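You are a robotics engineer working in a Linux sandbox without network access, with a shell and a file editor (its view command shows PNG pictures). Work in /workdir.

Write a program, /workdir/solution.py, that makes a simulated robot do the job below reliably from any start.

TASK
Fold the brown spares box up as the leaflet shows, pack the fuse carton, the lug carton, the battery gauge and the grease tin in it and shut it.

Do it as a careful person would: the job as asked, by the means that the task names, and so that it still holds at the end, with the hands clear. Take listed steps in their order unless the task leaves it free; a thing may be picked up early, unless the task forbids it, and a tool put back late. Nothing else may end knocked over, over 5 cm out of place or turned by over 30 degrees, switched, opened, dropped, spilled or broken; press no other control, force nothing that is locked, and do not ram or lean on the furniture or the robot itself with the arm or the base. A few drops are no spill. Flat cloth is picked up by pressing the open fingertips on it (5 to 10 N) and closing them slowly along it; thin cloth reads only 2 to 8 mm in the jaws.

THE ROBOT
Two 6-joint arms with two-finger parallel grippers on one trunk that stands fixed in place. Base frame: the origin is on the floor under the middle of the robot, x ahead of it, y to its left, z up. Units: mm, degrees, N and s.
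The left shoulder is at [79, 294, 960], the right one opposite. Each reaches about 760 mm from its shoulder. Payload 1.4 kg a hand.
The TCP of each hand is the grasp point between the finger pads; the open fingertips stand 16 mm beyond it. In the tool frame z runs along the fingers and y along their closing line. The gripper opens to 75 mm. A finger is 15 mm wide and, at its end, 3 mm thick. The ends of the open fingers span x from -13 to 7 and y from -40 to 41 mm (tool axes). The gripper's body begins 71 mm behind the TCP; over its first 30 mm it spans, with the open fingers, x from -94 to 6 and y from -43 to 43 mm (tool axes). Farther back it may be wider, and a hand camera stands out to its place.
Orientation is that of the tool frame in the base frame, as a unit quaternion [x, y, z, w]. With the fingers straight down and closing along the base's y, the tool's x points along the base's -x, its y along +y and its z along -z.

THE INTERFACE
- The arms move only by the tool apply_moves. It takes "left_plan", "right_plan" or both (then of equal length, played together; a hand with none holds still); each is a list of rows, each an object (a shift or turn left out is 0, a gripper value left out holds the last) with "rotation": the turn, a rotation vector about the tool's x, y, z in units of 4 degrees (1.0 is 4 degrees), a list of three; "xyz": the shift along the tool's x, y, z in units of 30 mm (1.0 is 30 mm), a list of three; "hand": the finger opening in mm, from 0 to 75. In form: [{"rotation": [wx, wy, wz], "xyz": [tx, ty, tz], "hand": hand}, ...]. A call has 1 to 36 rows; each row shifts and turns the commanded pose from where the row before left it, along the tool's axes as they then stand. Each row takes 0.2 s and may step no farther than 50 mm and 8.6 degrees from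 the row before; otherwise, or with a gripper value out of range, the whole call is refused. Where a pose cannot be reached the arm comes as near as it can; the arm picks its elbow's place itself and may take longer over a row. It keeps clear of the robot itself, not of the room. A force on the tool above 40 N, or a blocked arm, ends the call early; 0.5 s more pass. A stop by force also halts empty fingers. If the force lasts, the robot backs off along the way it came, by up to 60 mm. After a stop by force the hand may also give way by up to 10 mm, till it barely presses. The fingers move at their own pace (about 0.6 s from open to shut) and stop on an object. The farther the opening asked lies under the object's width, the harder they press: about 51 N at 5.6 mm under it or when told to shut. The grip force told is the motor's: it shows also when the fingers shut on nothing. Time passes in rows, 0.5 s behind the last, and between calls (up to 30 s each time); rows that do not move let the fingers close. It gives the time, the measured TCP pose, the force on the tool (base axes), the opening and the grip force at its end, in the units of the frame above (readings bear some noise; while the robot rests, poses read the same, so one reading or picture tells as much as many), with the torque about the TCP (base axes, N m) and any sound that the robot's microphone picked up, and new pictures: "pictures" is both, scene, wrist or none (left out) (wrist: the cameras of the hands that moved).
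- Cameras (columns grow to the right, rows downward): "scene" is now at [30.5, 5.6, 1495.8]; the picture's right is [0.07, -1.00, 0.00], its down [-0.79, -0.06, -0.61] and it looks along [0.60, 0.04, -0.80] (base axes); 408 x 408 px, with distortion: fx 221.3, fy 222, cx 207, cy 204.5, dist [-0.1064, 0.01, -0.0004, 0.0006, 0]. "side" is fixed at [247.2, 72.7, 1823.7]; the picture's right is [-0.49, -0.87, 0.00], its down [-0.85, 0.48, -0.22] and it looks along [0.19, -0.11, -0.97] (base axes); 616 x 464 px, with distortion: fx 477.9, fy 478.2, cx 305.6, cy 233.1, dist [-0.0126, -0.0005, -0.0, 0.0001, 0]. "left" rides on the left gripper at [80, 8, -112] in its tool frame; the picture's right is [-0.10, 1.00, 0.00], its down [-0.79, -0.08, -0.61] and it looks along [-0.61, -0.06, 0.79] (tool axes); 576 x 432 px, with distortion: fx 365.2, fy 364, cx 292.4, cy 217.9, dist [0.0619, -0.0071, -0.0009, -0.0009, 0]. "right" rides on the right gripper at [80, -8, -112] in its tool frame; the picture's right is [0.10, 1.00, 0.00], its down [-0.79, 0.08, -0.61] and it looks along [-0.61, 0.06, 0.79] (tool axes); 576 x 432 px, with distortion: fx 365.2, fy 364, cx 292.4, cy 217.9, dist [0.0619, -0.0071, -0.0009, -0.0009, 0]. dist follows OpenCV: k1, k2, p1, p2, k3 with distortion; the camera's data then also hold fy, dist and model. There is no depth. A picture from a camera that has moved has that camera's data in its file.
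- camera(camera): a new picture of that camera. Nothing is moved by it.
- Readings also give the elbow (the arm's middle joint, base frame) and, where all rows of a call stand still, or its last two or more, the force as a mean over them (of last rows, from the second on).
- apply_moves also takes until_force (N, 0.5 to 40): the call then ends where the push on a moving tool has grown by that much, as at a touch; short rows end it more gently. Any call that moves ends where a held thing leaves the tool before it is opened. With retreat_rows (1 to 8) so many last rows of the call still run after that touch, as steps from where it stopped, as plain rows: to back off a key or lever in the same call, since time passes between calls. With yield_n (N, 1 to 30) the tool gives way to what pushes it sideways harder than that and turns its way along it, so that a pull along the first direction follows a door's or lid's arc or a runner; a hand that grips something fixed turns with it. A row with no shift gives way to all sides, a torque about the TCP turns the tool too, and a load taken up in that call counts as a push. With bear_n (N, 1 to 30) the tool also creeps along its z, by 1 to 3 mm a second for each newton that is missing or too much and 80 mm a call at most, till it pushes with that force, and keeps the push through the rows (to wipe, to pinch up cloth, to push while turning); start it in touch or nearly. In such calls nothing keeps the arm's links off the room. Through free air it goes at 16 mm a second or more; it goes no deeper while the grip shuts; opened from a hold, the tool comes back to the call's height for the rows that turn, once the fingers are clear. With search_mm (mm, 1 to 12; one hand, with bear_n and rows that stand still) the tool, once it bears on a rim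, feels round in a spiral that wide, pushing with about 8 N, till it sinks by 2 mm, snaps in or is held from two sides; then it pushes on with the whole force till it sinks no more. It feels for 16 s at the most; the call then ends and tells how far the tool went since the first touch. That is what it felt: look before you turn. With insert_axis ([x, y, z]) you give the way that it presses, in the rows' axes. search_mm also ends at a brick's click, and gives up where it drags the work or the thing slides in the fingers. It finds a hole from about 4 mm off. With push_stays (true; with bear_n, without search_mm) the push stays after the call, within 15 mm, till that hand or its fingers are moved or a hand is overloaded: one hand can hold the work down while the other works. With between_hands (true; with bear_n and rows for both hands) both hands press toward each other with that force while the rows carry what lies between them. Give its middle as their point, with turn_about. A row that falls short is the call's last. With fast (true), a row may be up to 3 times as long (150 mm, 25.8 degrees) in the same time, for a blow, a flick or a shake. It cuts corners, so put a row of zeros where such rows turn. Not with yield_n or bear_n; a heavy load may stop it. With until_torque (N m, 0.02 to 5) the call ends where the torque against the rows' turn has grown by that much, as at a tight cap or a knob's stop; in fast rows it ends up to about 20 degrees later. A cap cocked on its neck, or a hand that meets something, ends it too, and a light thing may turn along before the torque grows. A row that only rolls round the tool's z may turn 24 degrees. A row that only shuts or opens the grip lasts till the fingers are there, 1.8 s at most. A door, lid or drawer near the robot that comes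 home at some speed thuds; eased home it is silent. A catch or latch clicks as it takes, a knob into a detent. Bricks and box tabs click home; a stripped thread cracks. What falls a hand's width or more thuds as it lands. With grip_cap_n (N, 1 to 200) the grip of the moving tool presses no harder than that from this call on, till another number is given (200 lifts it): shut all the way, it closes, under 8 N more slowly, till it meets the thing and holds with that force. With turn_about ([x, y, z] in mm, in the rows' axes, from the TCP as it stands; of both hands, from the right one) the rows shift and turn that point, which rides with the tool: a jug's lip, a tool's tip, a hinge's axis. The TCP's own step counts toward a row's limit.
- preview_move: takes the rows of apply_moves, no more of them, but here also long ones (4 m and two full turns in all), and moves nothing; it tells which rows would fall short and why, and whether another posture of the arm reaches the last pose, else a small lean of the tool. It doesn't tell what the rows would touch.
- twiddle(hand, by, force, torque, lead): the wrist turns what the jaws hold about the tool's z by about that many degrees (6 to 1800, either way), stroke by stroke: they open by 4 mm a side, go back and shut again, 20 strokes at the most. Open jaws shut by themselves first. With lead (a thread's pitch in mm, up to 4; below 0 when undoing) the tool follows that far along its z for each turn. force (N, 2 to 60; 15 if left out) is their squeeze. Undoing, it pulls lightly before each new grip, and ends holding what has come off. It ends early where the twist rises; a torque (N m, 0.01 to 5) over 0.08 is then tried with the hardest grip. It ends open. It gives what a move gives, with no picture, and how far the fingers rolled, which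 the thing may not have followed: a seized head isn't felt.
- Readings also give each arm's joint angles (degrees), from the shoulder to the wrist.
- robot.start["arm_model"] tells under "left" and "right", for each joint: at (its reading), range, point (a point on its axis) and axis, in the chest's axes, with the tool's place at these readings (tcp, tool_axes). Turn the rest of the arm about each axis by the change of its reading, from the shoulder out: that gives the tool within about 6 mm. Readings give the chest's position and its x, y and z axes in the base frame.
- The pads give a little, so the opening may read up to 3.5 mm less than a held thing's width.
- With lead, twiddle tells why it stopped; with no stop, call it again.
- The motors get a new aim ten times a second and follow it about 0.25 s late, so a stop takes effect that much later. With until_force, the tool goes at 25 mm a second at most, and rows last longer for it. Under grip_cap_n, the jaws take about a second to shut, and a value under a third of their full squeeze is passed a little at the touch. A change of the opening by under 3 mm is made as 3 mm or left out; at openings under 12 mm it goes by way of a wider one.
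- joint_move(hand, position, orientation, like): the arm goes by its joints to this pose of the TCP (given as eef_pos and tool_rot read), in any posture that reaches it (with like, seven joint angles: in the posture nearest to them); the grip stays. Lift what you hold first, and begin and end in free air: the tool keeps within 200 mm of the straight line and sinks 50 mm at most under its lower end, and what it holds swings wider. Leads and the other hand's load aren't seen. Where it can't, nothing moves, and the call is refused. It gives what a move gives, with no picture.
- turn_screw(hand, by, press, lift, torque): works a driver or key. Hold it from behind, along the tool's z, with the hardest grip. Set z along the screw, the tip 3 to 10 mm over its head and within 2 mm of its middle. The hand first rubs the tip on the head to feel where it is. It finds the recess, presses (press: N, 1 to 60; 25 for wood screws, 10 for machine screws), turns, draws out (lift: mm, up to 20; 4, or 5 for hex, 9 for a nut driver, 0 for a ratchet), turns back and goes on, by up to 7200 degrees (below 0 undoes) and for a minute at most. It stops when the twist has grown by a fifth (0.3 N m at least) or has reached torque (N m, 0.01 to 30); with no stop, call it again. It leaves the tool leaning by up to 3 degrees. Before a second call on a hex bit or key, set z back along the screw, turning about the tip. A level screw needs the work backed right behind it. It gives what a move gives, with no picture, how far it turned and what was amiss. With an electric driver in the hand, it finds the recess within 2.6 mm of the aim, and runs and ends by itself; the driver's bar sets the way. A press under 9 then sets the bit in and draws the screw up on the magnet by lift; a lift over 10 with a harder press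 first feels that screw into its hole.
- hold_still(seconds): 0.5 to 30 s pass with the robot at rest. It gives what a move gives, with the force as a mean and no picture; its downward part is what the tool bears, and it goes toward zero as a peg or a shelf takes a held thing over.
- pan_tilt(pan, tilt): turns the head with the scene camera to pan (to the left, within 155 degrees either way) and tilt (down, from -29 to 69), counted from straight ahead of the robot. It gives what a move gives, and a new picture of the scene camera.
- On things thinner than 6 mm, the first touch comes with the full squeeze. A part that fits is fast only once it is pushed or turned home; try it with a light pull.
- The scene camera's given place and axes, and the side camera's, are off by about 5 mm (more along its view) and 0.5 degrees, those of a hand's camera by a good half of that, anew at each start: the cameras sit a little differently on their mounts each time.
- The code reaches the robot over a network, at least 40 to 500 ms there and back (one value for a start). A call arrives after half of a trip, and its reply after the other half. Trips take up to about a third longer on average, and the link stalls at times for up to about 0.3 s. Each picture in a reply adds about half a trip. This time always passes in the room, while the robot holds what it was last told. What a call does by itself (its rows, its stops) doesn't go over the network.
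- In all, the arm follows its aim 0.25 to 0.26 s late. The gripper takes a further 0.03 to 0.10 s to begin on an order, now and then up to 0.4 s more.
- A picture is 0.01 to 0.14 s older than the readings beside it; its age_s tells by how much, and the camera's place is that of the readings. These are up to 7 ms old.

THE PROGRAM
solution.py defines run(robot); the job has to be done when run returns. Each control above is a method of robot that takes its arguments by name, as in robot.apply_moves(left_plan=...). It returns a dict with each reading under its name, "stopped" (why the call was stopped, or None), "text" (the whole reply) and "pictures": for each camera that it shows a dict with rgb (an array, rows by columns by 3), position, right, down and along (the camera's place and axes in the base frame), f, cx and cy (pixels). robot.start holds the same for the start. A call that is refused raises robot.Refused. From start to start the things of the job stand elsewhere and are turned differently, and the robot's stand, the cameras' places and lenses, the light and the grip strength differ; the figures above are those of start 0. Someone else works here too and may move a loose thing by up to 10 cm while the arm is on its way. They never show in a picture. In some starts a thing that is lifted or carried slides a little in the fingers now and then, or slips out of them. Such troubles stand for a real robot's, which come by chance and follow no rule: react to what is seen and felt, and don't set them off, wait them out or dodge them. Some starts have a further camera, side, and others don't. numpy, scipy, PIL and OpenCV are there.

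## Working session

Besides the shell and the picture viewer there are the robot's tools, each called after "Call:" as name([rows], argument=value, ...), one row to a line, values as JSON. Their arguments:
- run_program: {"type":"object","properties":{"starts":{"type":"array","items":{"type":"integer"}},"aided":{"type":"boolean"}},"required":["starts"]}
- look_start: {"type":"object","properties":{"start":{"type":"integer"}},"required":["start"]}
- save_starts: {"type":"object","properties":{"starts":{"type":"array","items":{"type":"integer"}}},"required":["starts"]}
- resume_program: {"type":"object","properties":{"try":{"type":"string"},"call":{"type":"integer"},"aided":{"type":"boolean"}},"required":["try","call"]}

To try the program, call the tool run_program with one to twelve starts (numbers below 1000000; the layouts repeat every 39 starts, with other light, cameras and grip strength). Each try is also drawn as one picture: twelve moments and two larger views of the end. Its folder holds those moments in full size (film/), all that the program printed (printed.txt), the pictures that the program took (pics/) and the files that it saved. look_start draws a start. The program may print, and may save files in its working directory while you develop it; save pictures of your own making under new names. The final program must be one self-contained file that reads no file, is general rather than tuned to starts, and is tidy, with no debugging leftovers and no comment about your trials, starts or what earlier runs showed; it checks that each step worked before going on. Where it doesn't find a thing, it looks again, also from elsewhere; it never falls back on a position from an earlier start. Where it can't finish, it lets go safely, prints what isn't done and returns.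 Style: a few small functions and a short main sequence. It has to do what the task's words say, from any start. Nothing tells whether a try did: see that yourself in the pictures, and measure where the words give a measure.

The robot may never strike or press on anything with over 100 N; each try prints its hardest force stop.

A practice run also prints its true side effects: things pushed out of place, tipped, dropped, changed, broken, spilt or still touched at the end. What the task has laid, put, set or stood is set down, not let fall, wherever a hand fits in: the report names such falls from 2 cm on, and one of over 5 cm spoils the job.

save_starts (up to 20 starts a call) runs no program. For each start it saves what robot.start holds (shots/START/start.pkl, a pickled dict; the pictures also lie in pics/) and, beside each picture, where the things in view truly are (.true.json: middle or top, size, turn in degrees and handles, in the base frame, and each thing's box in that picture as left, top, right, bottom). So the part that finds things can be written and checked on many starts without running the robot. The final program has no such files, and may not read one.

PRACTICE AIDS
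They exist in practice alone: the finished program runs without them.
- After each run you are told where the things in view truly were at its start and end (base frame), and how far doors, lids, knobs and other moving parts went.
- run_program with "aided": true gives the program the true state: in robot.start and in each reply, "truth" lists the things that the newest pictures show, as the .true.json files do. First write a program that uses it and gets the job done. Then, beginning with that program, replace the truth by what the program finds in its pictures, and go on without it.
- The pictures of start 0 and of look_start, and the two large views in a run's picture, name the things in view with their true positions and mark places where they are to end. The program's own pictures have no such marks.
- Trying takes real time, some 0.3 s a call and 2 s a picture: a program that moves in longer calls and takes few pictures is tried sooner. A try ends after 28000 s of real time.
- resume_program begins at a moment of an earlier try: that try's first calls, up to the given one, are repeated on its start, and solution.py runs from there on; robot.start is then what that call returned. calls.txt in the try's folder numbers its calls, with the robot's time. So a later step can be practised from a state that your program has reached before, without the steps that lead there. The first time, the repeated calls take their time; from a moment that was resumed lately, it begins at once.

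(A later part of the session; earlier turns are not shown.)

```bash
cd /workdir && cat src/j_roll.py src/k_items.py
```

```text
class Push(Task):
    """Push panels up and over with one fingertip, while the other hand holds the base down.

    A row is the fingertip's place (inward from the base's crease, up), the hand's outward lean, its opening,
    and its force (inward, up)."""
    ways = [(.15 * abs(tilt) + .1 * abs(x), (x, outer, tilt))
            for x in (0, 25, -25) for outer in (1, -1) for tilt in (0, 15, -15)]

    def step(self, box, way, inward, up, lean, opening=0, push=0, rise=0):
        x, outer, tilt = way
        out, tip = box.way(0, self.end), box.at(x, self.end * (76.5 - inward), up)
        return with_tip(tip, astride(out, outer, tilt, -lean), opening, -outer).pushing(rise * EZ - push * out, tip)


def slope(angle):
    """A direction (inward, up), counted from straight out over the flat blank."""
    return vec(-cosd(angle), sind(angle))


def crease_moment(rest, angle):
    """In N mm, for one of the long creases."""
    return 240 * np.clip((angle - rest) / (.56 * rest + 17), 0, 1)


class Roll(Push):
    """The front wall goes up, and its top and the inner wall over the ears, till the tabs click home."""
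    hold, end, result = 15, -1, {'front': 90, 'top': 81, 'inner': 99, ('front ear', 1): 90, ('front ear', -1): 90}
    touches = 'base', *result
    # the angles of front wall, top and inner wall; the fingertip's depth past the edge, the lean and the opening
    STATES = [(9, 42, 0, 17, 25, 0), (21, 55, 0, 17, 25, 0), (38, 64, 0, 17, 20, 20), (57, 70, 0, 16, 15, 40),
              (73, 75, 0, 15, 12, 46), (85, 81, 0, 14, 10, 48), (88, 90, 12, 13, 8, 48), (88, 90, 31, 12, 4, 44),
              (88, 90, 48, 11, -2, 44)]

    def __init__(self, after):
        self.after = after

    def __str__(self):
        return 'rolling the front wall over'

    def done(self, box):
        return box.angles['front'] > 80 and box.angles['top'] + box.angles['inner'] > 120

    def row(self, rests, front, top, inner, depth, lean, opening):
        knee = 48.2 * slope(front)
        edge = knee + 6.7 * slope(front + top) + 46.6 * slope(front + top + inner)
        face = max(front + top + inner, 99 - lean)
        tip = edge - depth * slope(face) - 3 * slope(face + 90)
        levers = np.array([(-y, x) for x, y in (tip if face > 99 - lean else edge) - np.array([(0, 0), knee])])
        force = np.linalg.solve(-levers, (crease_moment(rests[0], front), crease_moment(rests[1], top)))
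        return tip[0], max(4, tip[1] + HALF), lean, opening, *force

    def rows(self, box):
        rests = [box.angles[name] for name in ('front', 'top', 'inner')] if self.ready() else (0, 19, 0)
        loaded = rests[0] + 8, min(90, 1.36 * rests[1] + 11), 1.45 * rests[2] + 11
        inward, up = self.row(rests, *np.maximum(rests, (0, 10, 0)), 17, 25, 0)[:2]
        return [(inward - 20, up + 45, 25), (inward - 20, up + 6, 25), (inward - 18, up, 25), (inward, up, 25, 0, .7)] + [
            self.row(rests, *np.maximum(state[:3], loaded), *state[3:]) for state in self.STATES if state[0] > rests[0]]

    def path(self, box, way):
        rows = self.rows(box)
        return [self.step(box, way, *row) for row in rows[:1] + rows[:1:-2][::-1] + [(10, 17, -22, 18, 3, -12), (12, 75, 0, 35)]]

    def footing(self, way):
        return [(way[0], y) for y in (-200, 0, 70)]

    def holds(self, way):
        return [(way[0] + x, y) for y in (45, 62, 25) for x in (0, 25, -25)]

    def do(self, world, arm, way, hold):
        box = approach(world, arm, self.path(world.box, way)[0])

        def go(*rows, pace=6):
            arm.go(*(self.step(box, way, *row) for row in rows), pace=pace)
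        go(self.rows(box)[1], pace=15)
        go(*self.rows(box)[2:])
        arm.clicked = False
        for _ in range(3):
            arm.grip = 50
            go(*[(10, 17, -10, 15, 4, -4)] * 5, pace=4)
            go((10, 17, -10, 15, 3, -12), (10, 17, -22, 18, 3, -12), pace=4)
            for arm.grip in (25, 14):
                go(*[(10, 17, -22, 18, 3, -12)] * 3)
            if arm.clicked:
                world.before = {}
                break
            go((10, 17, -10, 15, 4, -2))
        arm.grip = 0
        go((12, 17, -20, 35))
        go((12, 75, 0, 35), pace=12)


class Lift(Handle):
    """Raise the lid off the table by its flap."""
    hold = 10

    def __init__(self, after):
        super().__init__('flap', 0, after)
        self.touches, self.result = ['flap'], {'back': 19, 'lid': 0, 'flap': 46}

    def __str__(self):
        return 'raising the lid'

    def done(self, box):
        return box.angles['back'] + box.angles['lid'] > 14

    def raised(self, box, way, angle, force=1.5, flap=60, moment=0):
        box = box.bent({'back': .85 * angle, 'lid': .15 * angle})
        return self.step(box, way, flap, 3).pushing(force * box.way(0, 0, 1, 'lid'), moment=moment * box.way(1, 0))

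    def path(self, box, way):
        return super().path(box, way)[::2] + [self.raised(box, way, angle) for angle in (35, 66)]

    def holds(self, way):
        return [(x, y) for y in (30, 0, 55) for x in (0, 45, -45)]

    def do(self, world, arm, way, hold):
        box = self.take(world, arm, way)
        arm.go(*(self.raised(box, way, angle) for angle in np.linspace(6, 66, 11)), pace=10)
        if box.angles['flap'] > 56:
            arm.go(self.raised(box, way, 64, 2.3, 22, -.22), pace=6)
        arm.go(*(self.raised(box, way, angle, 0, 52) for angle in (54, 42, 30)))
        arm.grip = 0
        arm.go(arm.step.but(opening=55))
        arm.go(arm.step.back(45))


def by_ridge(back, lid, angle, along):
    """A fingertip's place (inward, up) against a face that leaves the ridge of lid and flap at this angle."""
    return vec(0, HALF) + 48.1 * slope(back) + 143 * slope(back + lid) + along * slope(angle) - 3 * slope(angle + 90)


class Raise(Push):
    """Push the lid on till the back wall stands."""
    hold, end, expected, farthest, result = 10, 1, (20, 0), 116, {'back': 40, 'lid': 8}
    touches = 'back', 'lid', 'flap'
    # the lid's angle from the table, and the hand's lean
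    STATES = (40, 45), (62, 40), (84, 32), (102, 25), (116, 25)

    def __init__(self, after):
        self.after = after

    def __str__(self):
        return 'raising the back wall'

    def done(self, box):
        return box.angles['back'] > 32

    def rests(self, box):
        return vec(box.angles['back'], box.angles['lid']) if self.ready() else vec(*self.expected)

    def creases(self, box, angle, most=90):
        """How the back wall and the lid share an angle when the lid is pushed."""
        rests = self.rests(box)
        gives = (.56 * rests + 17) * (1, .8)
        back = min(most, angle - rests[1] - gives[1] * np.clip((angle - rests.sum()) / gives.sum(), 0, 1))
        return back, angle - back

    def row(self, box, angle, lean, force=0):
        """The fingertip 20 mm under the ridge, pushing square to the lid."""
        tip = by_ridge(*self.creases(box, angle), max(angle, 105 - lean), -20)
        return *tip, lean, 0, *force * slope(max(angle, 50) + 90)

    def rows(self, box):
        rest = self.rests(box).sum()
        inward, up, lean = self.row(box, rest, np.interp(rest, *zip(*self.STATES)))[:3]
        return [(inward - 55, up + 30, lean), (inward - 30, up, lean), (inward, up, lean, 0, .7, 0)] + [
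            self.row(box, *state, 1.6) for state in self.STATES if state[0] > rest + 8]

    def path(self, box, way):
        return [self.step(box, way, *row) for row in self.rows(box)]

    def swept(self, box):
        return box.bent(dict(zip(('back', 'lid'), self.creases(box, self.farthest))))

    def holds(self, way):
        return [(x, y) for y in (-10, 2, -22) for x in (0, 40, -40)]

    def push(self, world, arm, way):
        box = approach(world, arm, self.path(world.box, way)[0])
        arm.go(*Raise.path(self, box, way), pace=8)
        return box

    def do(self, world, arm, way, hold):
        box = self.push(world, arm, way)
        arm.go(*(self.step(box, way, *self.row(box, *state)) for state in self.STATES[3:0:-1]))
        arm.go(arm.step.but(box.way(0, 45, 15)))


class Shut(Raise):
    """Bring the lid down with one finger on it and one on its flap, which that finger tucks in."""
    touches = 'back', 'lid', 'flap', 'top', 'inner', 'front', ('wing', 1), ('wing', -1)
    expected, farthest, held, result = (40, 7), 125, -4, {'back': 88, 'lid': 93, 'flap': 86}
    # the angles of lid, back wall and flap; the fingertips' places ahead of and behind the ridge; the force
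    DOWN = [(117, 90, 60, 25, 14, 1.2, 1), (123, 90, 66, 25, 14, .3, 3.5), (135, 90, 68, 25, 18, 0, 2.7),
            (150, 88, 72, 27, 34, -.7, 3), (158, 86, 78, 29, 48, -1.5, 3.3), (164, 86, 85, 29, 62, -2, 4)]

    def __str__(self):
        return 'shutting the lid'

    def done(self, box):
        return box.angles['back'] + box.angles['lid'] > 172

    def astride(self, box, angle, back, flap, ahead, behind, push, down):
        creases = self.creases(box, angle, back)
        front, rear = by_ridge(*creases, angle + flap, ahead), by_ridge(*creases, angle, -behind)
        return *front, np.degrees(np.arctan2(*(front - rear)[::-1])), norm(front - rear) - 3, push, -down

    def path(self, box, way):
        return super().path(box, way) + [self.step(box, way, *self.astride(box, *state)) for state in self.DOWN]

    def holds(self, way):
        return [(x, y, 19) for y in (-20, -34) for x in (-32, 32, -48, 48)]

    def do(self, world, arm, way, hold):
        box, holder, rear = self.push(world, arm, way), world.other(arm), way[1]
        steps = self.path(box, way)[-len(self.DOWN):]
        arm.go(*steps[:2], pace=6)
        probe(world, arm, box, rear)
        holder.go(holder.step.but(), pace=4)
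        holder.go(holder.step.back(55))
        world.box = self.swept(box)
        park(world, holder)
        probe(world, arm, box, rear)
        arm.go(*steps[2:4], pace=6)
        probe(world, arm, box, rear)
        arm.go(steps[4], pace=6)
        probe(world, arm, box, rear)
        arm.go(steps[5], pace=6)
        probe(world, arm, box, rear)
        tip = arm.pose().tip(rear)

        def press(R, opening, force):
            arm.go(with_tip(tip, R, opening, rear).pushing(force, tip), pace=4)
            return arm.pose().tip(rear)
        for opening in np.arange(arm.step.opening, 40, -3.2):
            reached = press(arm.step.R, opening, box.way(0, 2, -10))
            probe(world, arm, box, rear)
            if reached[2] < TABLE + 63:
                break
        else:
            arm.go(steps[-1], steps[-3], steps[-4].but(box.way(0, -40, 25)), pace=8)
            raise Trouble('the flap did not go in')
        tip, rolled = reached, self.step(box, way, 0, 0, 15).R
        press(rolled, opening, -9 * EZ)
        press(rolled, 0, -9 * EZ)
        probe(world, arm, box, rear)
        lift_off(arm)
# ---------------------------------------------------------------- the items
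# name: length, width and height; its place in the box (x, y, yaw)

ITEMS = {'fuse carton': ((70, 45, 18), (-43, -19, 90)), 'lug carton': ((65, 48, 20), (43, -21, 90)),
         'battery gauge': ((58, 42, 20), (-41, 45, 0)), 'grease tin': ((50, 50, 19), (43, 43, 90))}


def likeness(view, name, pixel):
    """From -3 to 3: how much each pixel has an item's colour; lettering is filled in."""
    red, green, blue = np.moveaxis(view.rgb / (view.rgb.sum(2, keepdims=True) + 30), 2, 0)
    lime = 2 * green - red - blue - .045
    like = {'fuse carton': (red - green - .17) / .11, 'grease tin': least(lime / .04, (red - green - .015) / .025),
            'lug carton': least(lime / .05, (green - red + .01) / .03),
            'battery gauge': np.log((62 + 33 * (1.5 - abs(red - blue) / .04).clip(0, 1)) / (view.rgb.max(2) + 4)) / .35}[name]
    like, letters = (like + 0 * view.brown).clip(-3, 3).astype(np.float32), np.ones((int(3 / pixel) + 5 | 1,) * 2)
    return np.maximum(like, cv2.morphologyEx(np.nan_to_num(like, nan=-3), cv2.MORPH_CLOSE, letters))


class Item:
    """A thing to pack, and where it lies."""

    def __init__(self, name, x, y, yaw, floor=TABLE):
        self.name, self.floor, self.size = name, floor, vec(*ITEMS[name][0])
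        self.x, self.y, self.yaw = self.place = vec(x, y, yaw)
        self.round = self.size[0] == self.size[1]

    def rim(self):
        """Points round the item's outline, and the way out at each."""
        if self.round:
            out = turned(np.arange(0, 360, 10)[:, None] * EZ)[..., 0]
            return out * self.size[0] / 2, out
        out = np.repeat([EX, EY, -EX, -EY], 9, axis=0)
        return (out + cross(EZ, out) * np.tile(np.linspace(-.85, .85, 9), 4)[:, None]) * self.size / 2, out

    def balls(self):
        rim, out = self.rim()
        return with_radii(placed(self.place[None], rim - 9 * out)[0] + (self.floor + 11) * EZ, 11)

    def fitted(self, view, reach, turn=90):
        """The item where its outline best fits a picture, within a reach of this place, and how well (0 to 1)."""
        pixel, turn = norm(view.t - (self.x, self.y, self.floor)) / view.f[0], 0 if self.round else turn
        like, (rim, out), best = likeness(view, self.name, pixel), self.rim(), self.place
        for part in (1, .3, .1, .03):
            steps = np.linspace(-part, part, 13 if part == 1 else 7)
            tried = best + np.array(list(itertools.product(reach * steps, reach * steps, np.unique(turn * steps))))
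            P, n = placed(tried, rim) + self.floor * EZ, placed(tried, out, True)
            P[..., 2] += self.size[2] * (dot(view.t - P, n) < 0)
            d = max(pixel, reach * part / 6, 1)
            inner, near_in, near_out, outer = (sample(like, view.pixels(P + k * d * n)) for k in (-1.3, -.5, .5, 1.3))
            fit = least(inner + .7, (inner - outer) / 1.3, .8).clip(-.3) + .2 * (near_in - near_out).clip(-1, 1)
            score = np.nan_to_num(fit, nan=.3).mean(1)
            best = tried[score.argmax()]
        return Item(self.name, *best, self.floor), score.max()

    def width(self, turn):
        return self.size[int(turn % 180 == 0)]

    def turns(self, width=None):
        """The hand's turns against the item at which the jaws can take it, or take it across this width."""
        return [turn for turn in range(0, 360, 30 if self.round else 90)
                if self.width(turn) < 66 and width in (None, self.width(turn))]

    def grasp(self, way, spare=0, up=0):
        """The hand about the item: turned against it, tilted about the closing line, and wider by spare."""
        turn, tilt = way
        R = turned((self.yaw + turn) * EZ) @ turned(tilt * EY) @ DOWN
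        contact = vec(self.x, self.y, self.floor + 11.5 + 4 * abs(sind(tilt)) + up)
        return Step(contact - R @ vec(-1, 0, 9), R, min(75, self.width(turn) + spare))


def spot_item(view, name, allowed):
    """The best place for an item anywhere on these cells of the table, and how well it fits there."""
    like = likeness(view, name, (view.t[2] - TABLE) / view.f[0])
    like = np.nan_to_num(sample(like, view.pixels(GRID + 14 * EZ)) + .3).clip(0, 1)
    like = cv2.morphologyEx(like, cv2.MORPH_CLOSE, np.ones((7, 7)))
    score, found = (2 * cv2.blur(like, (11, 11)) - 1.5 * cv2.blur(like, (27, 27))) * allowed, []
    for _ in range(5):
        i, j = np.unravel_index(score.argmax(), score.shape)
        found.append(Item(name, *GRID[i, j, :2], 0).fitted(view, 18))
        score[max(i - 12, 0):i + 13, max(j - 12, 0):j + 13] = 0
    return max(found, key=lambda option: option[1])


def find_item(views, table, name, last):
    """An item where it was last seen, or else anywhere in these views; None if it is not seen."""
    options = itertools.chain((last.fitted(view, 12, 30) for view in views[:1] if last),
                              (spot_item(view, name, table.before_leaflet(GRID)) for view in views))
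    return next((item for item, fit in options if fit > .66), None)
```

```bash
cd /workdir && cat src/l_pack.py src/m_work.py src/n_start.py src/z_main.py
```

```text
def other_items(world, item):
    return np.array([other.balls() for other in world.items.values() if other.name != item.name])


def grasp_rooms(world, item, ways):
    """The room that each arm has to take or set down an item in each of these ways."""
    steps = stack([stack([item.grasp(way, 24, up) for up in (0, 75)]) for way in ways])
    others, hands = other_items(world, item), hand_balls(*steps.parts[:3])
    fixed = 3 * np.minimum(world.box.gap(hands, world.box.flat()), gap(hands, others) + 2)
    return np.array([np.minimum(fixed, arm_room(world, arm, steps, items=others)).min(-1) for arm in world.arms])


def pick(world, arm, name, ways):
    """Take an item in the best of these ways, and lift it; gives the way."""
    for _ in range(4):
        item = world.items[name]
        rooms = grasp_rooms(world, item, ways)[world.arms.index(arm)]
        if rooms.max() < 0:
            break
        way = ways[rooms.argmax()]
        travel(world, arm, item.grasp(way, 40, 75))
        seen = world.look_at(arm, item)
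        if norm((seen.place - item.place) * (1, 1, .5)) < 20:
            arm.go(seen.grasp(way, 24, 25), pace=15)
            arm.go(seen.grasp(way, 24), pace=5)
            arm.grip = 22
            arm.wait(7)
            arm.go(seen.grasp(way, 0, 75), pace=10)
            check_grip(arm, item, way)
            del world.items[name]
            return way
    raise Trouble('the %s could not be picked up' % name)


def check_grip(arm, item, way):
    if abs(arm.width + 1 - item.width(way[0])) > 5:
        raise Trouble('the %s is not in the fingers' % item.name)


def held_shift(world, arm, item, way):
    """How far a carried item has slid from the middle of the jaws."""
    check_grip(arm, item, way)
    shift = arm.pose().p - item.grasp(way).p
    held = Item(item.name, *(item.place + shift * (1, 1, 0)), item.floor + shift[2])
    seen, fit = held.fitted(HandView(arm), 14, 6)
    along = turned((item.yaw + way[0]) * EZ)[:, 0]
    print(' held', (seen.place - held.place).round(), '%.2f' % fit, arm.width, end='')
    return along * ((seen.place - held.place) @ along) * (fit > .42)


def set_down(arm, item, way, slid):
    """Lower a held item till it stands, and let go."""
    item = Item(item.name, *(item.place - slid), item.floor)
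    arm.go(item.grasp(way, 0, 75), item.grasp(way, 0, 28), pace=12)
    arm.go(item.grasp(way, 0, -2), pace=4)
    check_grip(arm, item, way)
    standing = arm.pose().p[2] < arm.step.p[2] + 12
    if standing:
        arm.grip = 0
        arm.go(item.grasp(way, 10), pace=3)
        arm.wait(2)
    arm.go(item.grasp(way, 10, 30), item.grasp(way, 10, 75), pace=12)
    return standing


class Pack(Task):
    """Carry an item to its place in the box."""
    touches, TILTS = ['base'], (0, 15, -15, 30, -30)

    def __init__(self, world, name, after):
        self.world, self.name, self.after = world, name, after
        self.item = self.berth(Box(0, 0, 0))
        self.ways = [(.2 * abs(tilt), (turn - self.item.yaw, tilt)) for turn in (90, 270) for tilt in self.TILTS]

    def __str__(self):
        return 'packing the ' + self.name

    def done(self, box):
        return self.name in self.world.packed

    def berth(self, box):
        x, y, yaw = ITEMS[self.name][1]
        return Item(self.name, *box.at(x, y)[:2], box.yaw + yaw, TABLE + 2 * HALF)

    def path(self, box, way):
        return [self.berth(box).grasp(way, 10, up) for up in (75, 30, 0)]

    def picks(self, way):
        return [(turn, way[1]) for turn in self.item.turns(self.item.width(way[0]))]

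    def limits(self):
        item = self.world.items[self.name]
        return np.transpose([grasp_rooms(self.world, item, self.picks(way)).max(1) for _, way in self.ways])

    def awkward(self, item):
        return grasp_rooms(self.world, item, self.picks(self.ways[0][1])).max() < AMPLE

    def holds_already(self, item):
        """Whether the item lies in the box: at its place, or where no hand can get at it."""
        box = self.world.box
        off, place = item.place - self.berth(box).place, (vec(item.x, item.y, 0) - box.t) @ box.R
        return (abs(place[:2]) < (85, 62)).all() and (norm(off[:2]) < 12 or self.awkward(item))

    def do(self, world, arm, way, _):
        pick(world, arm, self.name, self.picks(way))
        travel(world, arm, self.path(world.box, way)[0], 25)
        for _ in range(3):
            berth = self.berth(world.look(arm))
            if set_down(arm, berth, way, held_shift(world, arm, berth, way)):
                break
        else:
            raise Trouble('the %s does not go into the box' % self.name)
        arm.go(berth.grasp(way, 40, 75))
        seen, fit = berth.fitted(HandView(arm), 20, 20)
        print(' packed', ((seen.place - berth.place) @ world.box.R).round(), '%.2f' % fit, end='')
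        if fit > .42:
            world.packed.add(self.name)


def set_aside(world, arm, ways, there, way):
    pick(world, arm, there.name, ways)
    travel(world, arm, there.grasp(way, 0, 75), 25)
    set_down(arm, there, way, ZERO)
    park(world, arm)


def drawing_near(world, item):
    """A move that draws an item toward an arm and away from the box, or None."""
    top, root = vec(item.x, item.y, TABLE + item.size[2]), ROOTS['left' if item.y > world.box.y else 'right']
    shifts, others = 80 * turned(np.arange(0, 360, 20)[:, None] * EZ)[..., 0], other_items(world, item)
    ends = with_radii(top + shifts, 40)[:, None]
    merit = least(world.box.gap(ends), gap(ends, others) + 50, top[0] + shifts[:, 0] - world.table.edge, 110)
    shift = shifts[np.argmax(merit - norm(top + shifts - root).clip(480))]
    grip = best_tow(world, top[None], shift, others)
    return grip and partial(tow, world, *grip, shift)


def clearing(world, item, path):
    """A move that takes an item within easy reach and out of the way of the box on this path, or None."""
    ways = [(turn, tilt) for turn in item.turns() for tilt in (0, 15, -15, 30, -30, 45, -45)]
    rooms = grasp_rooms(world, item, ways)
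    if rooms.max() < ENOUGH:
        return drawing_near(world, item)
    i, k = np.unravel_index((rooms - [.3 * abs(tilt) for _, tilt in ways] + 99 * (rooms >= ENOUGH)).argmax(), rooms.shape)
    arm, ways = world.arms[i], [(turn, ways[k][1]) for turn in item.turns(item.width(ways[k][0]))]
    spots = GRID[::8, ::8][world.free[::8, ::8]]
    clear = world.box.moved(0, 0, 0).gap(unplaced(path, with_radii(spots, 46)[None])[:, :, None]).min(0)
    merit = np.minimum(clear, 150) + .3 * abs(spots[:, 1]) - abs(norm((spots - arm.root)[:, :2]) - 380)
    for spot in [spots[k] for k in np.argsort(-merit) if clear[k] > 55][:15]:
        for yaw in range(0, 180, 30):
            there = Item(item.name, *spot[:2], yaw)
            room = grasp_rooms(world, there, ways)[i]
            if room.max() > AMPLE and not Pack(world, item.name, []).awkward(there):
                return partial(set_aside, world, arm, ways, there, ways[room.argmax()])


def all_tasks(world):
    turns = (120, .15), (135, .2), (148, .3), (155, 1)
    lifts = [Pinch(('side', s), 48, 35, 24) for s in (1, -1)]
    sides = [Wall(lift.name, 85, [lift], turns) for lift in lifts]
    ears = [Ear((name, s), 78, sides) for name in ('front ear', 'back ear') for s in (1, -1)]
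    top = TopPinch('top', 53.3, 17, 24, ears[:2])
    front = Roll([top])
    starts = [Pinch(name, 39.2, 33, 15, [front]) for name in (('wing', 1), ('wing', -1), 'flap')]
    wings = [Wall(start.name, 82, [start], turns) for start in starts[:2]]
    lift = Lift(ears + starts + wings)
    back = Raise([lift])
    packs = [Pack(world, name, [back]) for name in ITEMS]
    return lifts + sides + ears + [top, front] + starts + wings + [lift, back] + packs + [Shut(packs)]
# ---------------------------------------------------------------- the job

class World:
    """The robot, and what it knows of the things before it."""

    def __init__(self, robot):
        self.robot, self.arms = robot, [Arm(robot, side) for side in ROOTS]
        for arm in self.arms:
            arm.pair = self.arms
        self.gains = self.head = self.table = self.box = self.free = None
        self.items, self.packed, self.heading, self.before, self.rng = {}, set(), [], {}, np.random.default_rng(0)

    def other(self, arm):
        return self.arms[arm is self.arms[0]]

    def view(self, arm=None):
        """A new picture of a hand's camera, or else the head's, with the arms blanked out."""
        view = HandView(arm) if arm else View(shoot(self.robot, 'scene'), self.gains)
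        view.table_edge = self.table.edge
        if self.head and not arm:
            view.R, view.t = self.head
        for other in self.arms:
            if other is not arm:
                view.hide(other.balls(other.pose()))
        return view

    def views(self):
        return [self.view()] + [self.view(arm) for arm in self.arms]

    def more_views(self):
        """Pictures from hands held over the box."""
        views = []
        for arm in self.arms:
            for step in viewpoints(self, arm, 3):
                travel(self, arm, step)
                views.append(self.view(arm))
            park(self, arm)
        return views

    def survey(self):
        """Find the box, its folds and the items anew, with the arms parked."""
        views = self.views()
        box = find_box(views, self.table, self.box, self.before) or find_box(self.views(), self.table, self.box, self.before)
        if not box:
            raise Trouble('the box cannot be made out')
        self.box, self.before, self.free = box, {}, free_cells(views[0], self.table)
        for name in [name for name in ITEMS if name not in self.packed]:
            last = self.items.get(name)
            item = find_item(views, self.table, name, last) or last or find_item(self.more_views(), self.table, name, last)
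            if not item:
                raise Trouble('the %s is nowhere to be seen' % name)
            self.items[name] = item
            if Pack(self, name, []).holds_already(item):
                self.packed.add(self.items.pop(name).name)

    def look(self, arm):
        """The box's place as a hand close to it sees it."""
        raised = {name: 2 for name, angle in self.box.angles.items() if abs(angle) > 3}
        seen = fit_box([self.view(arm)], self.box, (2.5, .6), (1, .2), raised, (24, 16, 10, 6, 4, 3))
        if agrees(seen):
            self.box = self.box.moved(*seen.place)
        elif not agrees(fit_box([self.view()], self.box, (1, .3), (1, .1), reaches=(2, 2))):
            raise Trouble('the box is not where it was')
        return self.box

    def look_at(self, arm, item):
        """Where a loose item lies, as the hand over it sees it."""
        view = HandView(arm)
        seen, fit = item.fitted(view, 24, 45)
        if fit < .7:
            seen, fit = spot_item(view, item.name, norm(GRID[..., :2] - item.place[:2]) < 150)
        print(' look_at', (seen.place - item.place).round(), '%.2f' % fit, end='')
        if fit < .55:
            raise Trouble('the %s is not where it was' % item.name)
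        self.items[item.name] = seen = Item(item.name, seen.x, seen.y, item.yaw + wrap(2 * (seen.yaw - item.yaw)) / 2 * (not item.round))
        return seen

    def item_balls(self):
        return np.array([(item.x, item.y, TABLE - 8, 46) for item in self.items.values()]).reshape(-1, 4)


def go_home(world):
    """From the start's posture, straight to where the arms are parked."""
    paths = {arm: np.linspace(arm.angles(arm.step), arm.angles(arm.home), 9)[1:] for arm in world.arms}
    play({arm: [Step(*chain(arm.root, q)[:2], 75) for q in path] for arm, path in paths.items()}, 32)


def let_go(world):
    """Open the hands, lift them clear and park them."""
    for arm in world.arms:
        if norm(arm.step.p - arm.home.p) > 10:
            arm.grip = 0
            arm.go(arm.step.but(opening=min(75, arm.width + 16 * (arm.width > 1))))
            arm.go(arm.step.back(50).but(20 * EZ))
    park(world, *world.arms)


def perform(world, task, i, k, hold):
    arm, holder = world.arms[i], world.arms[1 - i]
    world.heading, task.tried = [], task.tried + ((i, k),)
    world.before = {name: world.box.angles[name] for name in task.result}
    if hold:
        press_down(world, holder, hold)
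    task.do(world, arm, task.ways[k][1], hold)
    world.box = world.box.bent(task.result)
    park(world, arm)
    if holder.step.force.any():
        lift_off(holder)
    park(world, holder)


def moves(world, tasks):
    """What could be done next, best first: a task that is due, or moving a thing so that one can be done."""
    due, start = [task for task in tasks if task.ready()], vec(*world.box.place)
    for task in due:
        plan = best_plan(world, world.box, task, ENOUGH)
        yield plan and partial(perform, world, task, *plan)
    for task in due:
        if isinstance(task, Pack) and task.awkward(world.items[task.name]):
            yield clearing(world, world.items[task.name], start[None])
    places = np.array([*world.heading, *open_places(world)])
    goals = itertools.tee(itertools.chain(world.heading, itertools.islice(good_places(world, tasks, places), 14)))
    for legs, goal in ((legs, goal) for legs, some in zip((2, 3), goals) for goal in some):
        leg = first_leg(world, goal, places, legs)
        if leg:
            blocking = list(itertools.compress(world.items.values(), slide_rooms(world, start, leg[0][None])[1][0]))
            world.heading = [goal] if blocking or (leg[0] != goal).any() else []
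            yield clearing(world, blocking[0], slide_paths(world, start, leg[0][None], 7)[0]) if blocking else leg[1]


def unfinished(world, tasks):
    """The tasks that are neither seen to be done nor overtaken by a later one that is."""
    for task in reversed(tasks):
        task.finished = task.done(world.box) or any(later.finished for later in tasks if task in later.after)
    return [task for task in tasks if not task.finished]


def work(world, tasks):
    """Look, do the next thing that is due, and look again; what goes wrong is tried anew."""
    for _ in range(120):
        world.survey()
        pending = unfinished(world, tasks)
        if not pending or any(len(task.tried) >= task.tries for task in pending):
            return
        move = next(filter(None, moves(world, pending)), None)
        if not move:
            raise Trouble('the arms cannot reach for ' + str(pending[0]))
        note(world, move)
        try:
            move()
        except Trouble as trouble:
            print(' again:', trouble, end='')
            let_go(world)
def find_blank(world):
    """Find the flat blank in the head's picture, and set that camera's pose by it."""
    for _ in range(3):
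        world.head = None
        view = world.view()
        rough = locate(view, world.table, Box(400, 0, 0), range(-180, 180, 3))
        world.box = fit_box([view], rough, (10, 3), (5, .5), reaches=(8, 6, 4, 3, 3))
        world.head = view.R, view.t
        if agrees(world.box) and world.box.support > 120:
            return
    raise Trouble('the blank is not to be seen')


def prepare(world):
    """Find the table, the blank and the items, and learn where the arms truly are."""
    picture = shoot(world.robot, 'scene')
    world.gains = white_balance(picture)
    world.table = Table(View(picture, world.gains))
    find_blank(world)
    view = world.view()
    world.items = {name: item for name in ITEMS for item in [find_item([view], world.table, name, None)] if item}
    for arm in world.arms:
        arm.gains = white_balance(shoot(world.robot, arm.side))
        for _ in range(3):
            lay = vec(*world.box.place)
            misfit = calibrate(world, arm)
            world.box = find_box([world.view()], world.table, world.box, {}) or world.box
            if misfit < 1.5 and slide_length(lay, vec(*world.box.place)) < 6:
                break
        else:
            raise Trouble('the %s arm could not be calibrated' % arm.side)
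def run(robot):
    world = World(robot)
    tasks = all_tasks(world)
    try:
        go_home(world)
        prepare(world)
        work(world, tasks)
    except Trouble as trouble:
        print('Stopped:', trouble)
    try:
        let_go(world)
    except Trouble as trouble:
        print('The arms could not be parked:', trouble)
    left = [str(task) for task in tasks if not task.finished]
    print('Not done: ' + ', '.join(left) if left else 'The box is folded, packed and shut.')
```

```bash
cd /workdir/dev && for f in common.py t14.py o1.py mock.py v12.py M.py S.py build.py ed.py q u.py; do echo "#### $f"; cat $f; done
```

```text
#### common.py
import pickle,os,time
np.set_printoptions(suppress=True,linewidth=200,precision=1)
SHORT={'inner wall':'iw','wall top':'wt','front wall':'fw','right front ear':'rfe','left front ear':'lfe','right back ear':'rbe','left back ear':'lbe','right side':'rs','left side':'ls','back wall':'bw','lid':'lid','lid flap':'flap','right lid wing':'rw','left lid wing':'lw'}
KEY={'iw':'inner','wt':'top','fw':'front','rfe':('front ear',1),'lfe':('front ear',-1),'rbe':('back ear',1),'lbe':('back ear',-1),'rs':('side',1),'ls':('side',-1),'bw':'back','lid':'lid','flap':'flap','rw':('wing',1),'lw':('wing',-1)}
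ITEM_NAMES=('fuse carton','lug carton','battery gauge','grease tin')
def things(o):
    t=o.get('truth'); t=t if isinstance(t,list) else t['things']
    return {x['name'].replace('brown spares box','').strip():x for x in t}
LAST={}; SEEN={}
class Spot:
    def __init__(s,x,y,yaw): s.x,s.y,s.yaw=x,y,yaw
def true_box():
    T=LAST; return Box(*T['']['centre'][:2],T['']['yaw'],{KEY[v]:T[k]['now'] for k,v in SHORT.items() if k in T})
def true_items(w):
    b=true_box(); w.packed={n for n in ITEM_NAMES if n in LAST and (abs((vec(*LAST[n]['centre'])-b.t)@b.R)[:2]<(85,62)).all()}
    w.items={n:Item(n,*LAST[n]['centre'][:2],LAST[n]['yaw']) for n in ITEM_NAMES if n in LAST and n not in w.packed}
PLACE=[ZERO]
def report(tag='',full=False):
    T=LAST; now={v:round(T[k]['now']) for k,v in SHORT.items() if k in T}; p=vec(*T['']['centre'][:2],T['']['yaw'])
    ch=[f"{v}={a}" for v,a in now.items() if abs(a-SEEN.get(v,0))>1.5 or full and a]; SEEN.update({v:a for v,a in now.items() if abs(a-SEEN.get(v,0))>1.5})
    if norm((p-PLACE[0])*(1,1,2))>3 or full: ch.insert(0,'%d,%d,%d'%tuple(p)); PLACE[0]=p
    print(' %s[%s%s]'%(tag,' '.join(ch),' tilt%s'%T['']['tilt'] if T['']['tilt'] else ''),end='')
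def show(world,tag='',cam=None,full=False):
    world.robot.camera(camera=cam or ('side' if world.side else 'scene')); report(tag,full); return true_box()
def packed_view(view):
    pic=view.pic
    return dict(pic={**pic,'rgb':cv2.imencode('.png',pic['rgb'])[1]},R=view.start[0],t=view.start[1],hidden=np.packbits(np.isnan(view.brown)),gains=view.gains,side=view.side)
def keep(world,kind,views,old,**more):
    b=true_box(); old=old or b
    pickle.dump(dict(kind=kind,views=[packed_view(v) for v in views],prior=(old.place,old.angles),true=(b.place,b.angles),changes=world.changes,
        items={n:(LAST[n]['centre'],LAST[n]['yaw']) for n in ITEM_NAMES if n in LAST},doing=getattr(world,'doing',''),table=world.table.__dict__,**more),open('look_%04d.pkl'%world.robot.n,'wb'))
def extra(o,n=150):
    return ' | '.join(l for l in o['text'].split('\n') if not l.startswith(('time','left_','right_','chest','head','left joints','right joints','stops so far')))[:n]
def say(arm,box,tag=''):
    s=arm.pose(); print(tag,arm.side[0],'tip',(s.tip()-box.t)@box.R,'err',(s.tip()-arm.step.tip())@box.R,turn_of(s.R@arm.step.R.T)@box.R,'w %.1f'%arm.width,'g%.0f'%arm.reply[arm.side+'_gripper_force'],extra(arm.reply),end='')
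def describe(world,move):
    f,a=move.func,move.args
    if f is perform:
        _,task,i,k,h=a; arm,way=world.arms[i],task.ways[k][1]; return 'DO %s %s %s %s'%(task,arm.side[0],np.hstack(way).round().astype(int),'' if h is None else ((h.tip()-world.box.t)@world.box.R).round())
    if f is slide: return 'SLIDE %s %s %s'%(a[2].side[0],a[1].name[1],a[-1][-1].round())
    if f is tow: return 'TOW %s %s %s'%(a[1].side[0],a[2].tip().round(),a[3].round())
    return 'ASIDE %s %s'%(a[3].name,a[3].place)
def note(world,move):
    world.doing=describe(world,move); print('\n%d t%.0f'%(world.robot.n,max(a.reply['time'] for a in world.arms)),world.doing,end='')
    if getattr(world,'auto',None): save(world)
def near_yaw(b,old): return b.moved(b.x,b.y,old.yaw+wrap(b.yaw-old.yaw)) if old else b
class TrueWorld(World):
    def view(s,arm=None):
        v=World.view(s,arm); v.pic=s.robot.pic; v.start=v.R,v.t; v.gains=arm.gains if arm else s.gains; v.side=arm and arm.side; s.shot.append(v); return v
    def look(s,arm):
        s.shot=[]; old=s.box
        try: return World.look(s,arm)
        finally: keep(s,'look',s.shot,old); d=(s.box.t-true_box().t)@s.box.R; print(' L%d,%d%s'%(round(d[0]),round(d[1]),'?'*(len(s.shot)-1)),end='')
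    def survey(s):
        s.shot=[]; old=s.__dict__.get('box'); [s.view(a) for a in s.arms]; v=s.view(); keep(s,'survey',s.shot,old)
        s.free=free_cells(v,s.table); report(); s.box=near_yaw(true_box(),old); true_items(s); return s.box
def setup(robot,fresh=False):
    w=TrueWorld(robot); w.side='side' in robot.start['pictures']; w.auto=True; go_home(w)
    pic=shoot(robot,'scene'); w.gains=white_balance(pic); w.table=Table(View(pic,w.gains))
    for a in w.arms: a.gains=white_balance(shoot(robot,a.side))
    w.survey(); print('table',w.table.edge,w.table.foot,'%.2f'%w.table.score)
    f='/workdir/dev/cal/%s.pkl'%os.getcwd().split('start')[-1]
    if fresh or not os.path.exists(f):
        for a in w.arms:
            sightings,m=calibrate(w,a); E=[]
            for v,R,t,W in sightings:
                Q,p=v.modelled(); Qm,tm=v.mounted(); tip=(TIP-tm)@Qm
                E.append(np.r_[p+Q@tip-(t+R@tip),turn_of(Q@R.T)])
            print(a.side,len(sightings),'%.2f'%m,'off',a.offset,'mount',a.mount,a.root-ROOTS[a.side],'res',np.median(np.abs(E),0)*1.5)
        pickle.dump([(a.offset,a.flex,a.mount,a.droop,a.root) for a in w.arms],open(f,'wb'))
    for a,k in zip(w.arms,pickle.load(open(f,'rb'))): a.offset,a.flex,a.mount,a.droop,a.root=k; a.step=a.pose(); a.go(a.home)
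    return w
class Counted:
    def __init__(s,r): s.r=r; s.n=0; s.bad=0; s.start=r.start; s.Refused=r.Refused
    def __getattr__(s,k):
        f=getattr(s.r,k)
        def g(**kw):
            s.n+=1; o=f(**kw)
            if k=='camera':
                s.pic=o['pictures'][kw['camera']]
                if o.get('truth'): s.fresh=things(o); LAST.update(s.fresh)
            if o.get('stopped') or (k!='preview_move' and 'out of reach' in o.get('text','')) or 'leant' in o.get('text',''):
                left='left the tool' in (o.get('stopped') or ''); print(' ~' if left else ' !!%d %s'%(s.n,extra(o,150).replace('approached as far as the arm can','').replace('the force on the tool passed its limit at','').replace('(the readings are from after the stop)','').split('; the comm')[0]),end=''); s.bad+=not left; assert s.bad<15
            for sound in ('click','thud','crack'):
                if sound in o.get('text',''): print(' *'+sound,end='')
            return o
        return g
def save(world,name=None):
    r=world.robot; d=[{k:(v.parts if isinstance(v,Step) else v) for k,v in a.__dict__.items() if k not in('robot','path','pair')} for a in world.arms]
    for x in d: x['reply']={k:v for k,v in x['reply'].items() if k!='pictures'}
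    T=world.table; os.makedirs('/workdir/dev/ck',exist_ok=True)
    pickle.dump((d,dict(LAST),r.n,T.__dict__,world.gains,world.side),open('/workdir/dev/ck/%s_%d.pkl'%(os.path.basename(os.getcwd()).replace('_start','s'),r.n),'wb'))
    if name: print('CHECKPOINT',name,os.path.basename(os.getcwd()),r.n)
def restore(robot,name):
    d,last,n,T,gains,side=pickle.load(open('/workdir/dev/ck/%s.pkl'%name,'rb')); LAST.update(last); robot.n=n
    w=TrueWorld.__new__(TrueWorld); w.robot=robot; w.arms=[]; w.heading=[]; w.changes={}; w.rng=np.random.default_rng(n); w.gains=gains; w.side=side; w.auto=True; w.table=Table.__new__(Table); w.table.__dict__.update(T)
    for x in d:
        a=Arm.__new__(Arm); a.__dict__.update(x); a.robot=robot; a.step=Step(*x['step']); a.home=Step(*x['home']); a.parked=a.balls(a.home,HAND_OUTLINE)[2:]; w.arms.append(a); a.pair=w.arms
    w.survey(); return w
def run(robot):
    try: trial(Counted(robot))
    except Exception:
        import traceback; traceback.print_exc(file=__import__('sys').stdout)
    print('\n'*2500)
#### t14.py
def trial(robot):
    w=setup(robot,True); tasks=all_tasks(w); count=[0]
    def limited(world,move,f=note):
        f(world,move); count[0]+=move.func is not perform
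        assert count[0]<22 and (move.func is not perform or len(move.args[1].tried)<(8 if isinstance(move.args[1],Pinch) else 2))
    globals()['note']=limited
    work(w,tasks); print(); show(w,'end',full=True)
#### o1.py
# offline dry run of the planner on the saved layouts
exec(open('S.py').read()); import u,time
exec(open('common.py').read())
class Rb:
    def __init__(s,st): s.start=st
def make(s):
    st=u.start(s); w=World(Rb(st)); pic=st['pictures']['scene']; v=View(pic,white_balance(pic))
    for a in w.arms:
        B=a.balls(a.pose()); B[-6:,3]=55; v.hide(B); a.step=a.home
    w.table=Table(v); tr=u.truth(s); tb=tr['brown spares box']; w.box=Box(*tb['centre'][:2],tb['yaw'])
    w.items={n:Item(n,*tr[n]['centre'][:2],tr[n]['yaw']) for n in ITEM_NAMES if n in tr}; return w
def effect(t,way):
    if isinstance(t,Pinch): return {t.name:t.goal+5}
    if isinstance(t,Wall):
        return {t.name:89,**({(e,t.name[1]):-30 for e in('front ear','back ear')} if t.name[0]=='side' else {})}
    if isinstance(t,Ear): return {t.name:84}
    if isinstance(t,Roll): return dict(front=90,top=81,inner=98)
    if isinstance(t,Lift): return dict(back=19,flap=46)
    if isinstance(t,Shut): return dict(back=88,lid=92,flap=87)
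    if isinstance(t,Raise): return dict(back=40,lid=7)
    t.world.packed.add(t.name); del t.world.items[t.name]; return {}
def free(w):
    g=GRID.reshape(-1,3); ok=(w.box.gap(with_radii(g,60)[:,None])>0)&(gap(with_radii(g,50)[:,None],w.item_balls())>0)&(abs(g[:,1])<560)&(g[:,0]>w.table.edge+62)&w.table.before_leaflet(g+60*EX)
    w.free=ok.reshape(GRID.shape[:2])
def dry(s):
    w=make(s); log=[]; t0=time.time(); rng=np.random.default_rng(s); nd=0; tasks=all_tasks(w)
    try:
        for it in range(N):
            P=[t for t in tasks if not t.done(w.box)]
            if not P: break
            free(w); m=next(filter(None,moves(w,P)),None)
            if not m: raise Trouble(str(P[0]))
            f,a=m.func,m.args
            if f is perform:
                t=a[1]; way=t.ways[a[3]][1]; log.append({Raise:'U',Pack:'K'}.get(type(t),type(t).__name__[0]) if not(isinstance(t,Ear) and way[2]*t.s*t.f<0) else 'e'); w.box=w.box.bent(effect(t,way))
            elif f is set_aside: w.items[a[3].name]=a[3]; log.append('(%s %d,%d)'%(a[3].name[:3],a[3].x,a[3].y))
            elif f is tow and a[2].tip()[2]>TABLE+10:
                it=min(w.items.values(),key=lambda i:norm(i.place[:2]-a[2].tip()[:2])); w.items[it.name]=Item(it.name,*(it.place+a[3])); log.append('(TOW %s %d,%d)'%(it.name[:3],it.x,it.y))
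            else:
                nd+=1; p=a[-1][-1] if f is slide else vec(*w.box.place)+a[3]; log.append(('T' if f is tow else '.')+('[%d,%d,%d]'%tuple(p) if V else ''))
                w.box=w.box.moved(*(p+rng.normal(size=3)*(4,4,1.5)))
        else: log.append('LOOP')
    except Trouble as e: log.append(' FAIL '+str(e)[:30])
    globals()['W']=w
    print(s,'e%d'%w.table.edge,'%.0fs'%(time.time()-t0),'nd%d'%nd,''.join(log),flush=True)
N=50; V=len(sys.argv)<5
if __name__=='__main__':
    for s in map(int,sys.argv[1:]): dry(s)
#### mock.py
# smoke test: an ideal robot, no physics
import sys
src=open('o1.py').read().split("if __name__")[0]; exec(src)
class Mock:
    class Refused(Exception): pass
    def __init__(s,st):
        s.start=st; s.n=0; s.t=0; s.P={k:(vec(*st[k+'_eef_pos']),Rotation.from_quat(st[k+'_tool_rot']).as_matrix()) for k in ROOTS}; s.w={k:75. for k in ROOTS}; s.thick=3
    def reply(s):
        s.n+=1; o=dict(stopped=None,text='click',time=s.t)
        for k,(p,R) in s.P.items(): o[k+'_eef_pos']=p; o[k+'_tool_rot']=Rotation.from_matrix(R).as_quat(); o[k+'_gripper_width']=max(s.w[k],s.thick)
        return o
    def apply_moves(s,**kw):
        for k in ROOTS:
            for r in kw.get(k+'_plan',[]):
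                p,R=s.P[k]; assert norm(vec(*r['xyz']))*30<=50 and norm(vec(*r.get('rotation',ZERO)))*4<=8.6; s.P[k]=p+R@vec(*r['xyz'])*30,R@turned(4*vec(*r.get('rotation',ZERO))); s.w[k]=r.get('hand',s.w[k]); assert 0<=s.w[k]<=75
        s.t+=.2*max(len(kw.get(k+'_plan',[])) for k in ROOTS)+.7; return s.reply()
    def hold_still(s,seconds): s.t+=seconds; return s.reply()
    def joint_move(s,hand,position,orientation): return s.reply()
    def camera(s,camera): return dict(pictures={camera:s.start['pictures'][camera]})
def smoke(st):
    w0=make(st); w=World(Mock(u.start(st))); w.table,w.box,w.items=w0.table,w0.box,w0.items; w.gains=1; go_home(w)
    w.look=lambda arm:w.box; w.look_at=lambda arm,item:item
    globals()['check_grip']=lambda *a:None; globals()['held_shift']=lambda *a:ZERO
    tasks=all_tasks(w)
    for it in range(60):
        P=[t for t in tasks if not t.done(w.box)]
        if not P: break
        free(w); m=next(filter(None,moves(w,P)),None); f,a=m.func,m.args
        try: m()
        except Trouble as e: print(describe(w,m),e); let_go(w)
        if f is perform and isinstance(a[1],Pack): w.packed.add(a[1].name)
        if f is perform and isinstance(a[1],Pinch): w.box=w.box.bent({a[1].name:a[1].goal+3})
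        if f is set_aside: w.items[a[3].name]=a[3]
        if f is tow:
            if a[2].tip()[2]>TABLE+10: i=min(w.items.values(),key=lambda i:norm(i.place[:2]-a[2].tip()[:2])); w.items[i.name]=Item(i.name,*(i.place+a[3]))
            else: w.box=w.box.moved(*(vec(*w.box.place)+a[3]))
    print(st,'left',len(P),'t',round(w.robot.t),'calls',w.robot.n)
for st in sys.argv[1:]: smoke(int(st))
#### v12.py
exec(open('/workdir/dev/M.py').read())
import sys
def chainrun(run,verbose=True):
    fs=surveys(run)[1:]; box=None; out=[]
    D=[load(f,False) for f in fs]
    for i,f in enumerate(fs):
        d=load(f); ch=d['changes'] if d['doing'].startswith('DO') else {}
        if box is None: box=d['tb']
        before={n:box.angles[n] for n in ch}
        guess=Box(*d['pb'].place,{**box.angles,**ch})
        t0=time.time(); box=find_box(d['V'],d['T'],guess,before); t=time.time()-t0
        e=(box.t-d['tb'].t)@box.R
        s=' '.join('%s=%.0f(%.0f)'%(SH[n],a,d['tb'].angles[n]) for n,a in box.angles.items() if n in ch or abs(a-d['tb'].angles[n])>3)
        print(f[-8:-4],'%.1fs'%t,'e%.0f,%.0f,%.1f'%(e[0],e[1],wrap(box.yaw-d['tb'].yaw)),'%d/%d'%(box.wrong,box.support),d['doing'][:5] if not ch else '',s,flush=True)
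        out.append((f,box.place,box.angles))
    pickle.dump(out,open('/tmp/chain_%s.pkl'%run,'wb'))
for r in sys.argv[1:]: print(r); chainrun(r)
#### M.py
exec(open('/workdir/dev/L.py').read())
def unpack(x,table=None):
    pic=dict(x['pic']); pic['rgb']=cv2.imdecode(pic['rgb'],1); v=View(pic,x['gains']); v.R,v.t=x['R'],x['t']; v.raw=pic['rgb']; v.gains=x['gains']; v.side=x['side']
    m=np.unpackbits(x['hidden'])[:v.brown.size].reshape(v.brown.shape)>0; v.brown[m]=np.nan
    if not x['side']: v.rgb[m]=np.nan
    if table: v.table_edge=table.edge
    return v
def load(f,views=True):
    d=pickle.load(open(f,'rb')); T=Table.__new__(Table); T.__dict__.update(d['table']); d['T']=T
    if views: d['V']=[unpack(x,T) for x in d['views']]
    d['file']=f; d['tb']=Box(*d['true'][0],d['true'][1]); d['pb']=Box(*d['prior'][0],d['prior'][1]); return d
def surveys(pat): return [f for f in files(pat) if pickle.load(open(f,'rb'))['kind']=='survey']
def pict(v,box=None,k=1,crop=None):
    img=np.clip(v.raw*v.gains*1.3,0,255).astype(np.uint8); img[np.isnan(v.brown)]//=2; img=cv2.resize(img,None,fx=k,fy=k,interpolation=cv2.INTER_CUBIC)
    for b,c in zip(box or (),((0,255,0),(255,0,0))): draw(img,v,b,c,k)
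    if crop:
        uv=v.pixels(box[0].corners())*k; c=((uv.min(0)+uv.max(0))/2).astype(int); u0=np.clip(c[0]-crop[0]//2,0,max(0,img.shape[1]-crop[0])); v0=np.clip(c[1]-crop[1]//2,0,max(0,img.shape[0]-crop[1])); img=img[v0:v0+crop[1],u0:u0+crop[0]]
    return img
SH={'inner':'iw','top':'wt','front':'fw',('front ear',1):'rfe',('front ear',-1):'lfe',('back ear',1):'rbe',('back ear',-1):'lbe',('side',1):'rs',('side',-1):'ls','back':'bw','lid':'lid','flap':'flap',('wing',1):'rw',('wing',-1):'lw','base':'base'}
#### S.py
import glob as _g,sys,pickle
for _f in sorted(_g.glob('/workdir/src/[a-y]_*.py')): exec(compile(open(_f).read(),_f,'exec'))
np.set_printoptions(suppress=True,linewidth=200,precision=1)
#### build.py
import glob,sys
parts=[open(f).read().strip('\n') for f in sorted(glob.glob('/workdir/src/[a-y]_*.py'))]
parts+=[open(f).read().strip('\n') for f in (['/workdir/dev/common.py',sys.argv[1]] if len(sys.argv)>1 else ['/workdir/src/z_main.py'])]
open('/workdir/solution.py','w').write('\n\n\n'.join(parts)+'\n')
#### ed.py
def sub(f,a,b,n=1):
    p='/workdir/src/'+f if '/' not in f else '/workdir/'+f
    s=open(p).read(); assert a in s,(f,a); assert n==0 or s.count(a)==1,(f,a,s.count(a)); open(p,'w').write(s.replace(a,b))
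def cut(f,a,b,new):
    p='/workdir/src/'+f if '/' not in f else '/workdir/'+f
    s=open(p).read(); i=s.index(a); j=s.index(b,i) if b else len(s); open(p,'w').write(s[:i]+new+s[j:])
#### q
#!/bin/bash
# q RUN START [width]
/workdir/dev/p ${3:-170} $1_start$2 | grep -v '^ *File\|^ *\^\|^ *~\|^ *[a-z_]*(.*)$\|Traceback\|try: trial\|assert count\|^left 1\|^right 1' | sed 's/DO //; s/lifting the/P/; s/folding the/F/; s/again: a move was cut short: stopped in row [0-9]* ([a-z]* hand): the force[^[]*/AGAIN /; s/stopped in row/row/; s/\. / /g'
#### u.py
import numpy as np, cv2, json, pickle
def Kd(p): return np.array([[p['f'],0,p['cx']],[0,p.get('fy',p['f']),p['cy']],[0,0,1.]]), np.array(p.get('dist',[0]*5),float)
def axes(p): return np.array([p['right'],p['down'],p['along']],float)
def rays(p,uv):
    K,d=Kd(p); n=cv2.undistortPointsIter(np.array(uv,float).reshape(-1,1,2),K,d,None,None,(3,30,1e-9)).reshape(-1,2)
    return np.c_[n,np.ones(len(n))]@axes(p)
def onz(p,uv,z):
    r=rays(p,uv); c=np.array(p['position'],float); return c+r*((z-c[2])/r[:,2])[:,None]
def proj(p,X):
    K,d=Kd(p); Y=(np.array(X,float).reshape(-1,3)-np.array(p['position']))@axes(p).T
    return cv2.projectPoints(Y,np.zeros(3),np.zeros(3),K,d)[0].reshape(-1,2)
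def tri(obs):
    A=np.zeros((3,3));b=np.zeros(3)
    for p,uv in obs:
        r=rays(p,[uv])[0]; r/=np.linalg.norm(r); M=np.eye(3)-np.outer(r,r); A+=M; b+=M@np.array(p['position'])
    return np.linalg.solve(A,b)
def load(path):
    p=json.load(open(path[:-4]+'.json')); p['rgb']=cv2.imread(path)[...,::-1].copy(); return p
def start(s): return pickle.load(open(f'/workdir/shots/{s}/start.pkl','rb'))
def truth(s):
    th={}
    for c in ['side','scene','left','right']:
        for t in json.load(open(f'/workdir/shots/{s}/pics/000_{c}.true.json'))['things']: th.setdefault(t['name'],t)
    return th
```

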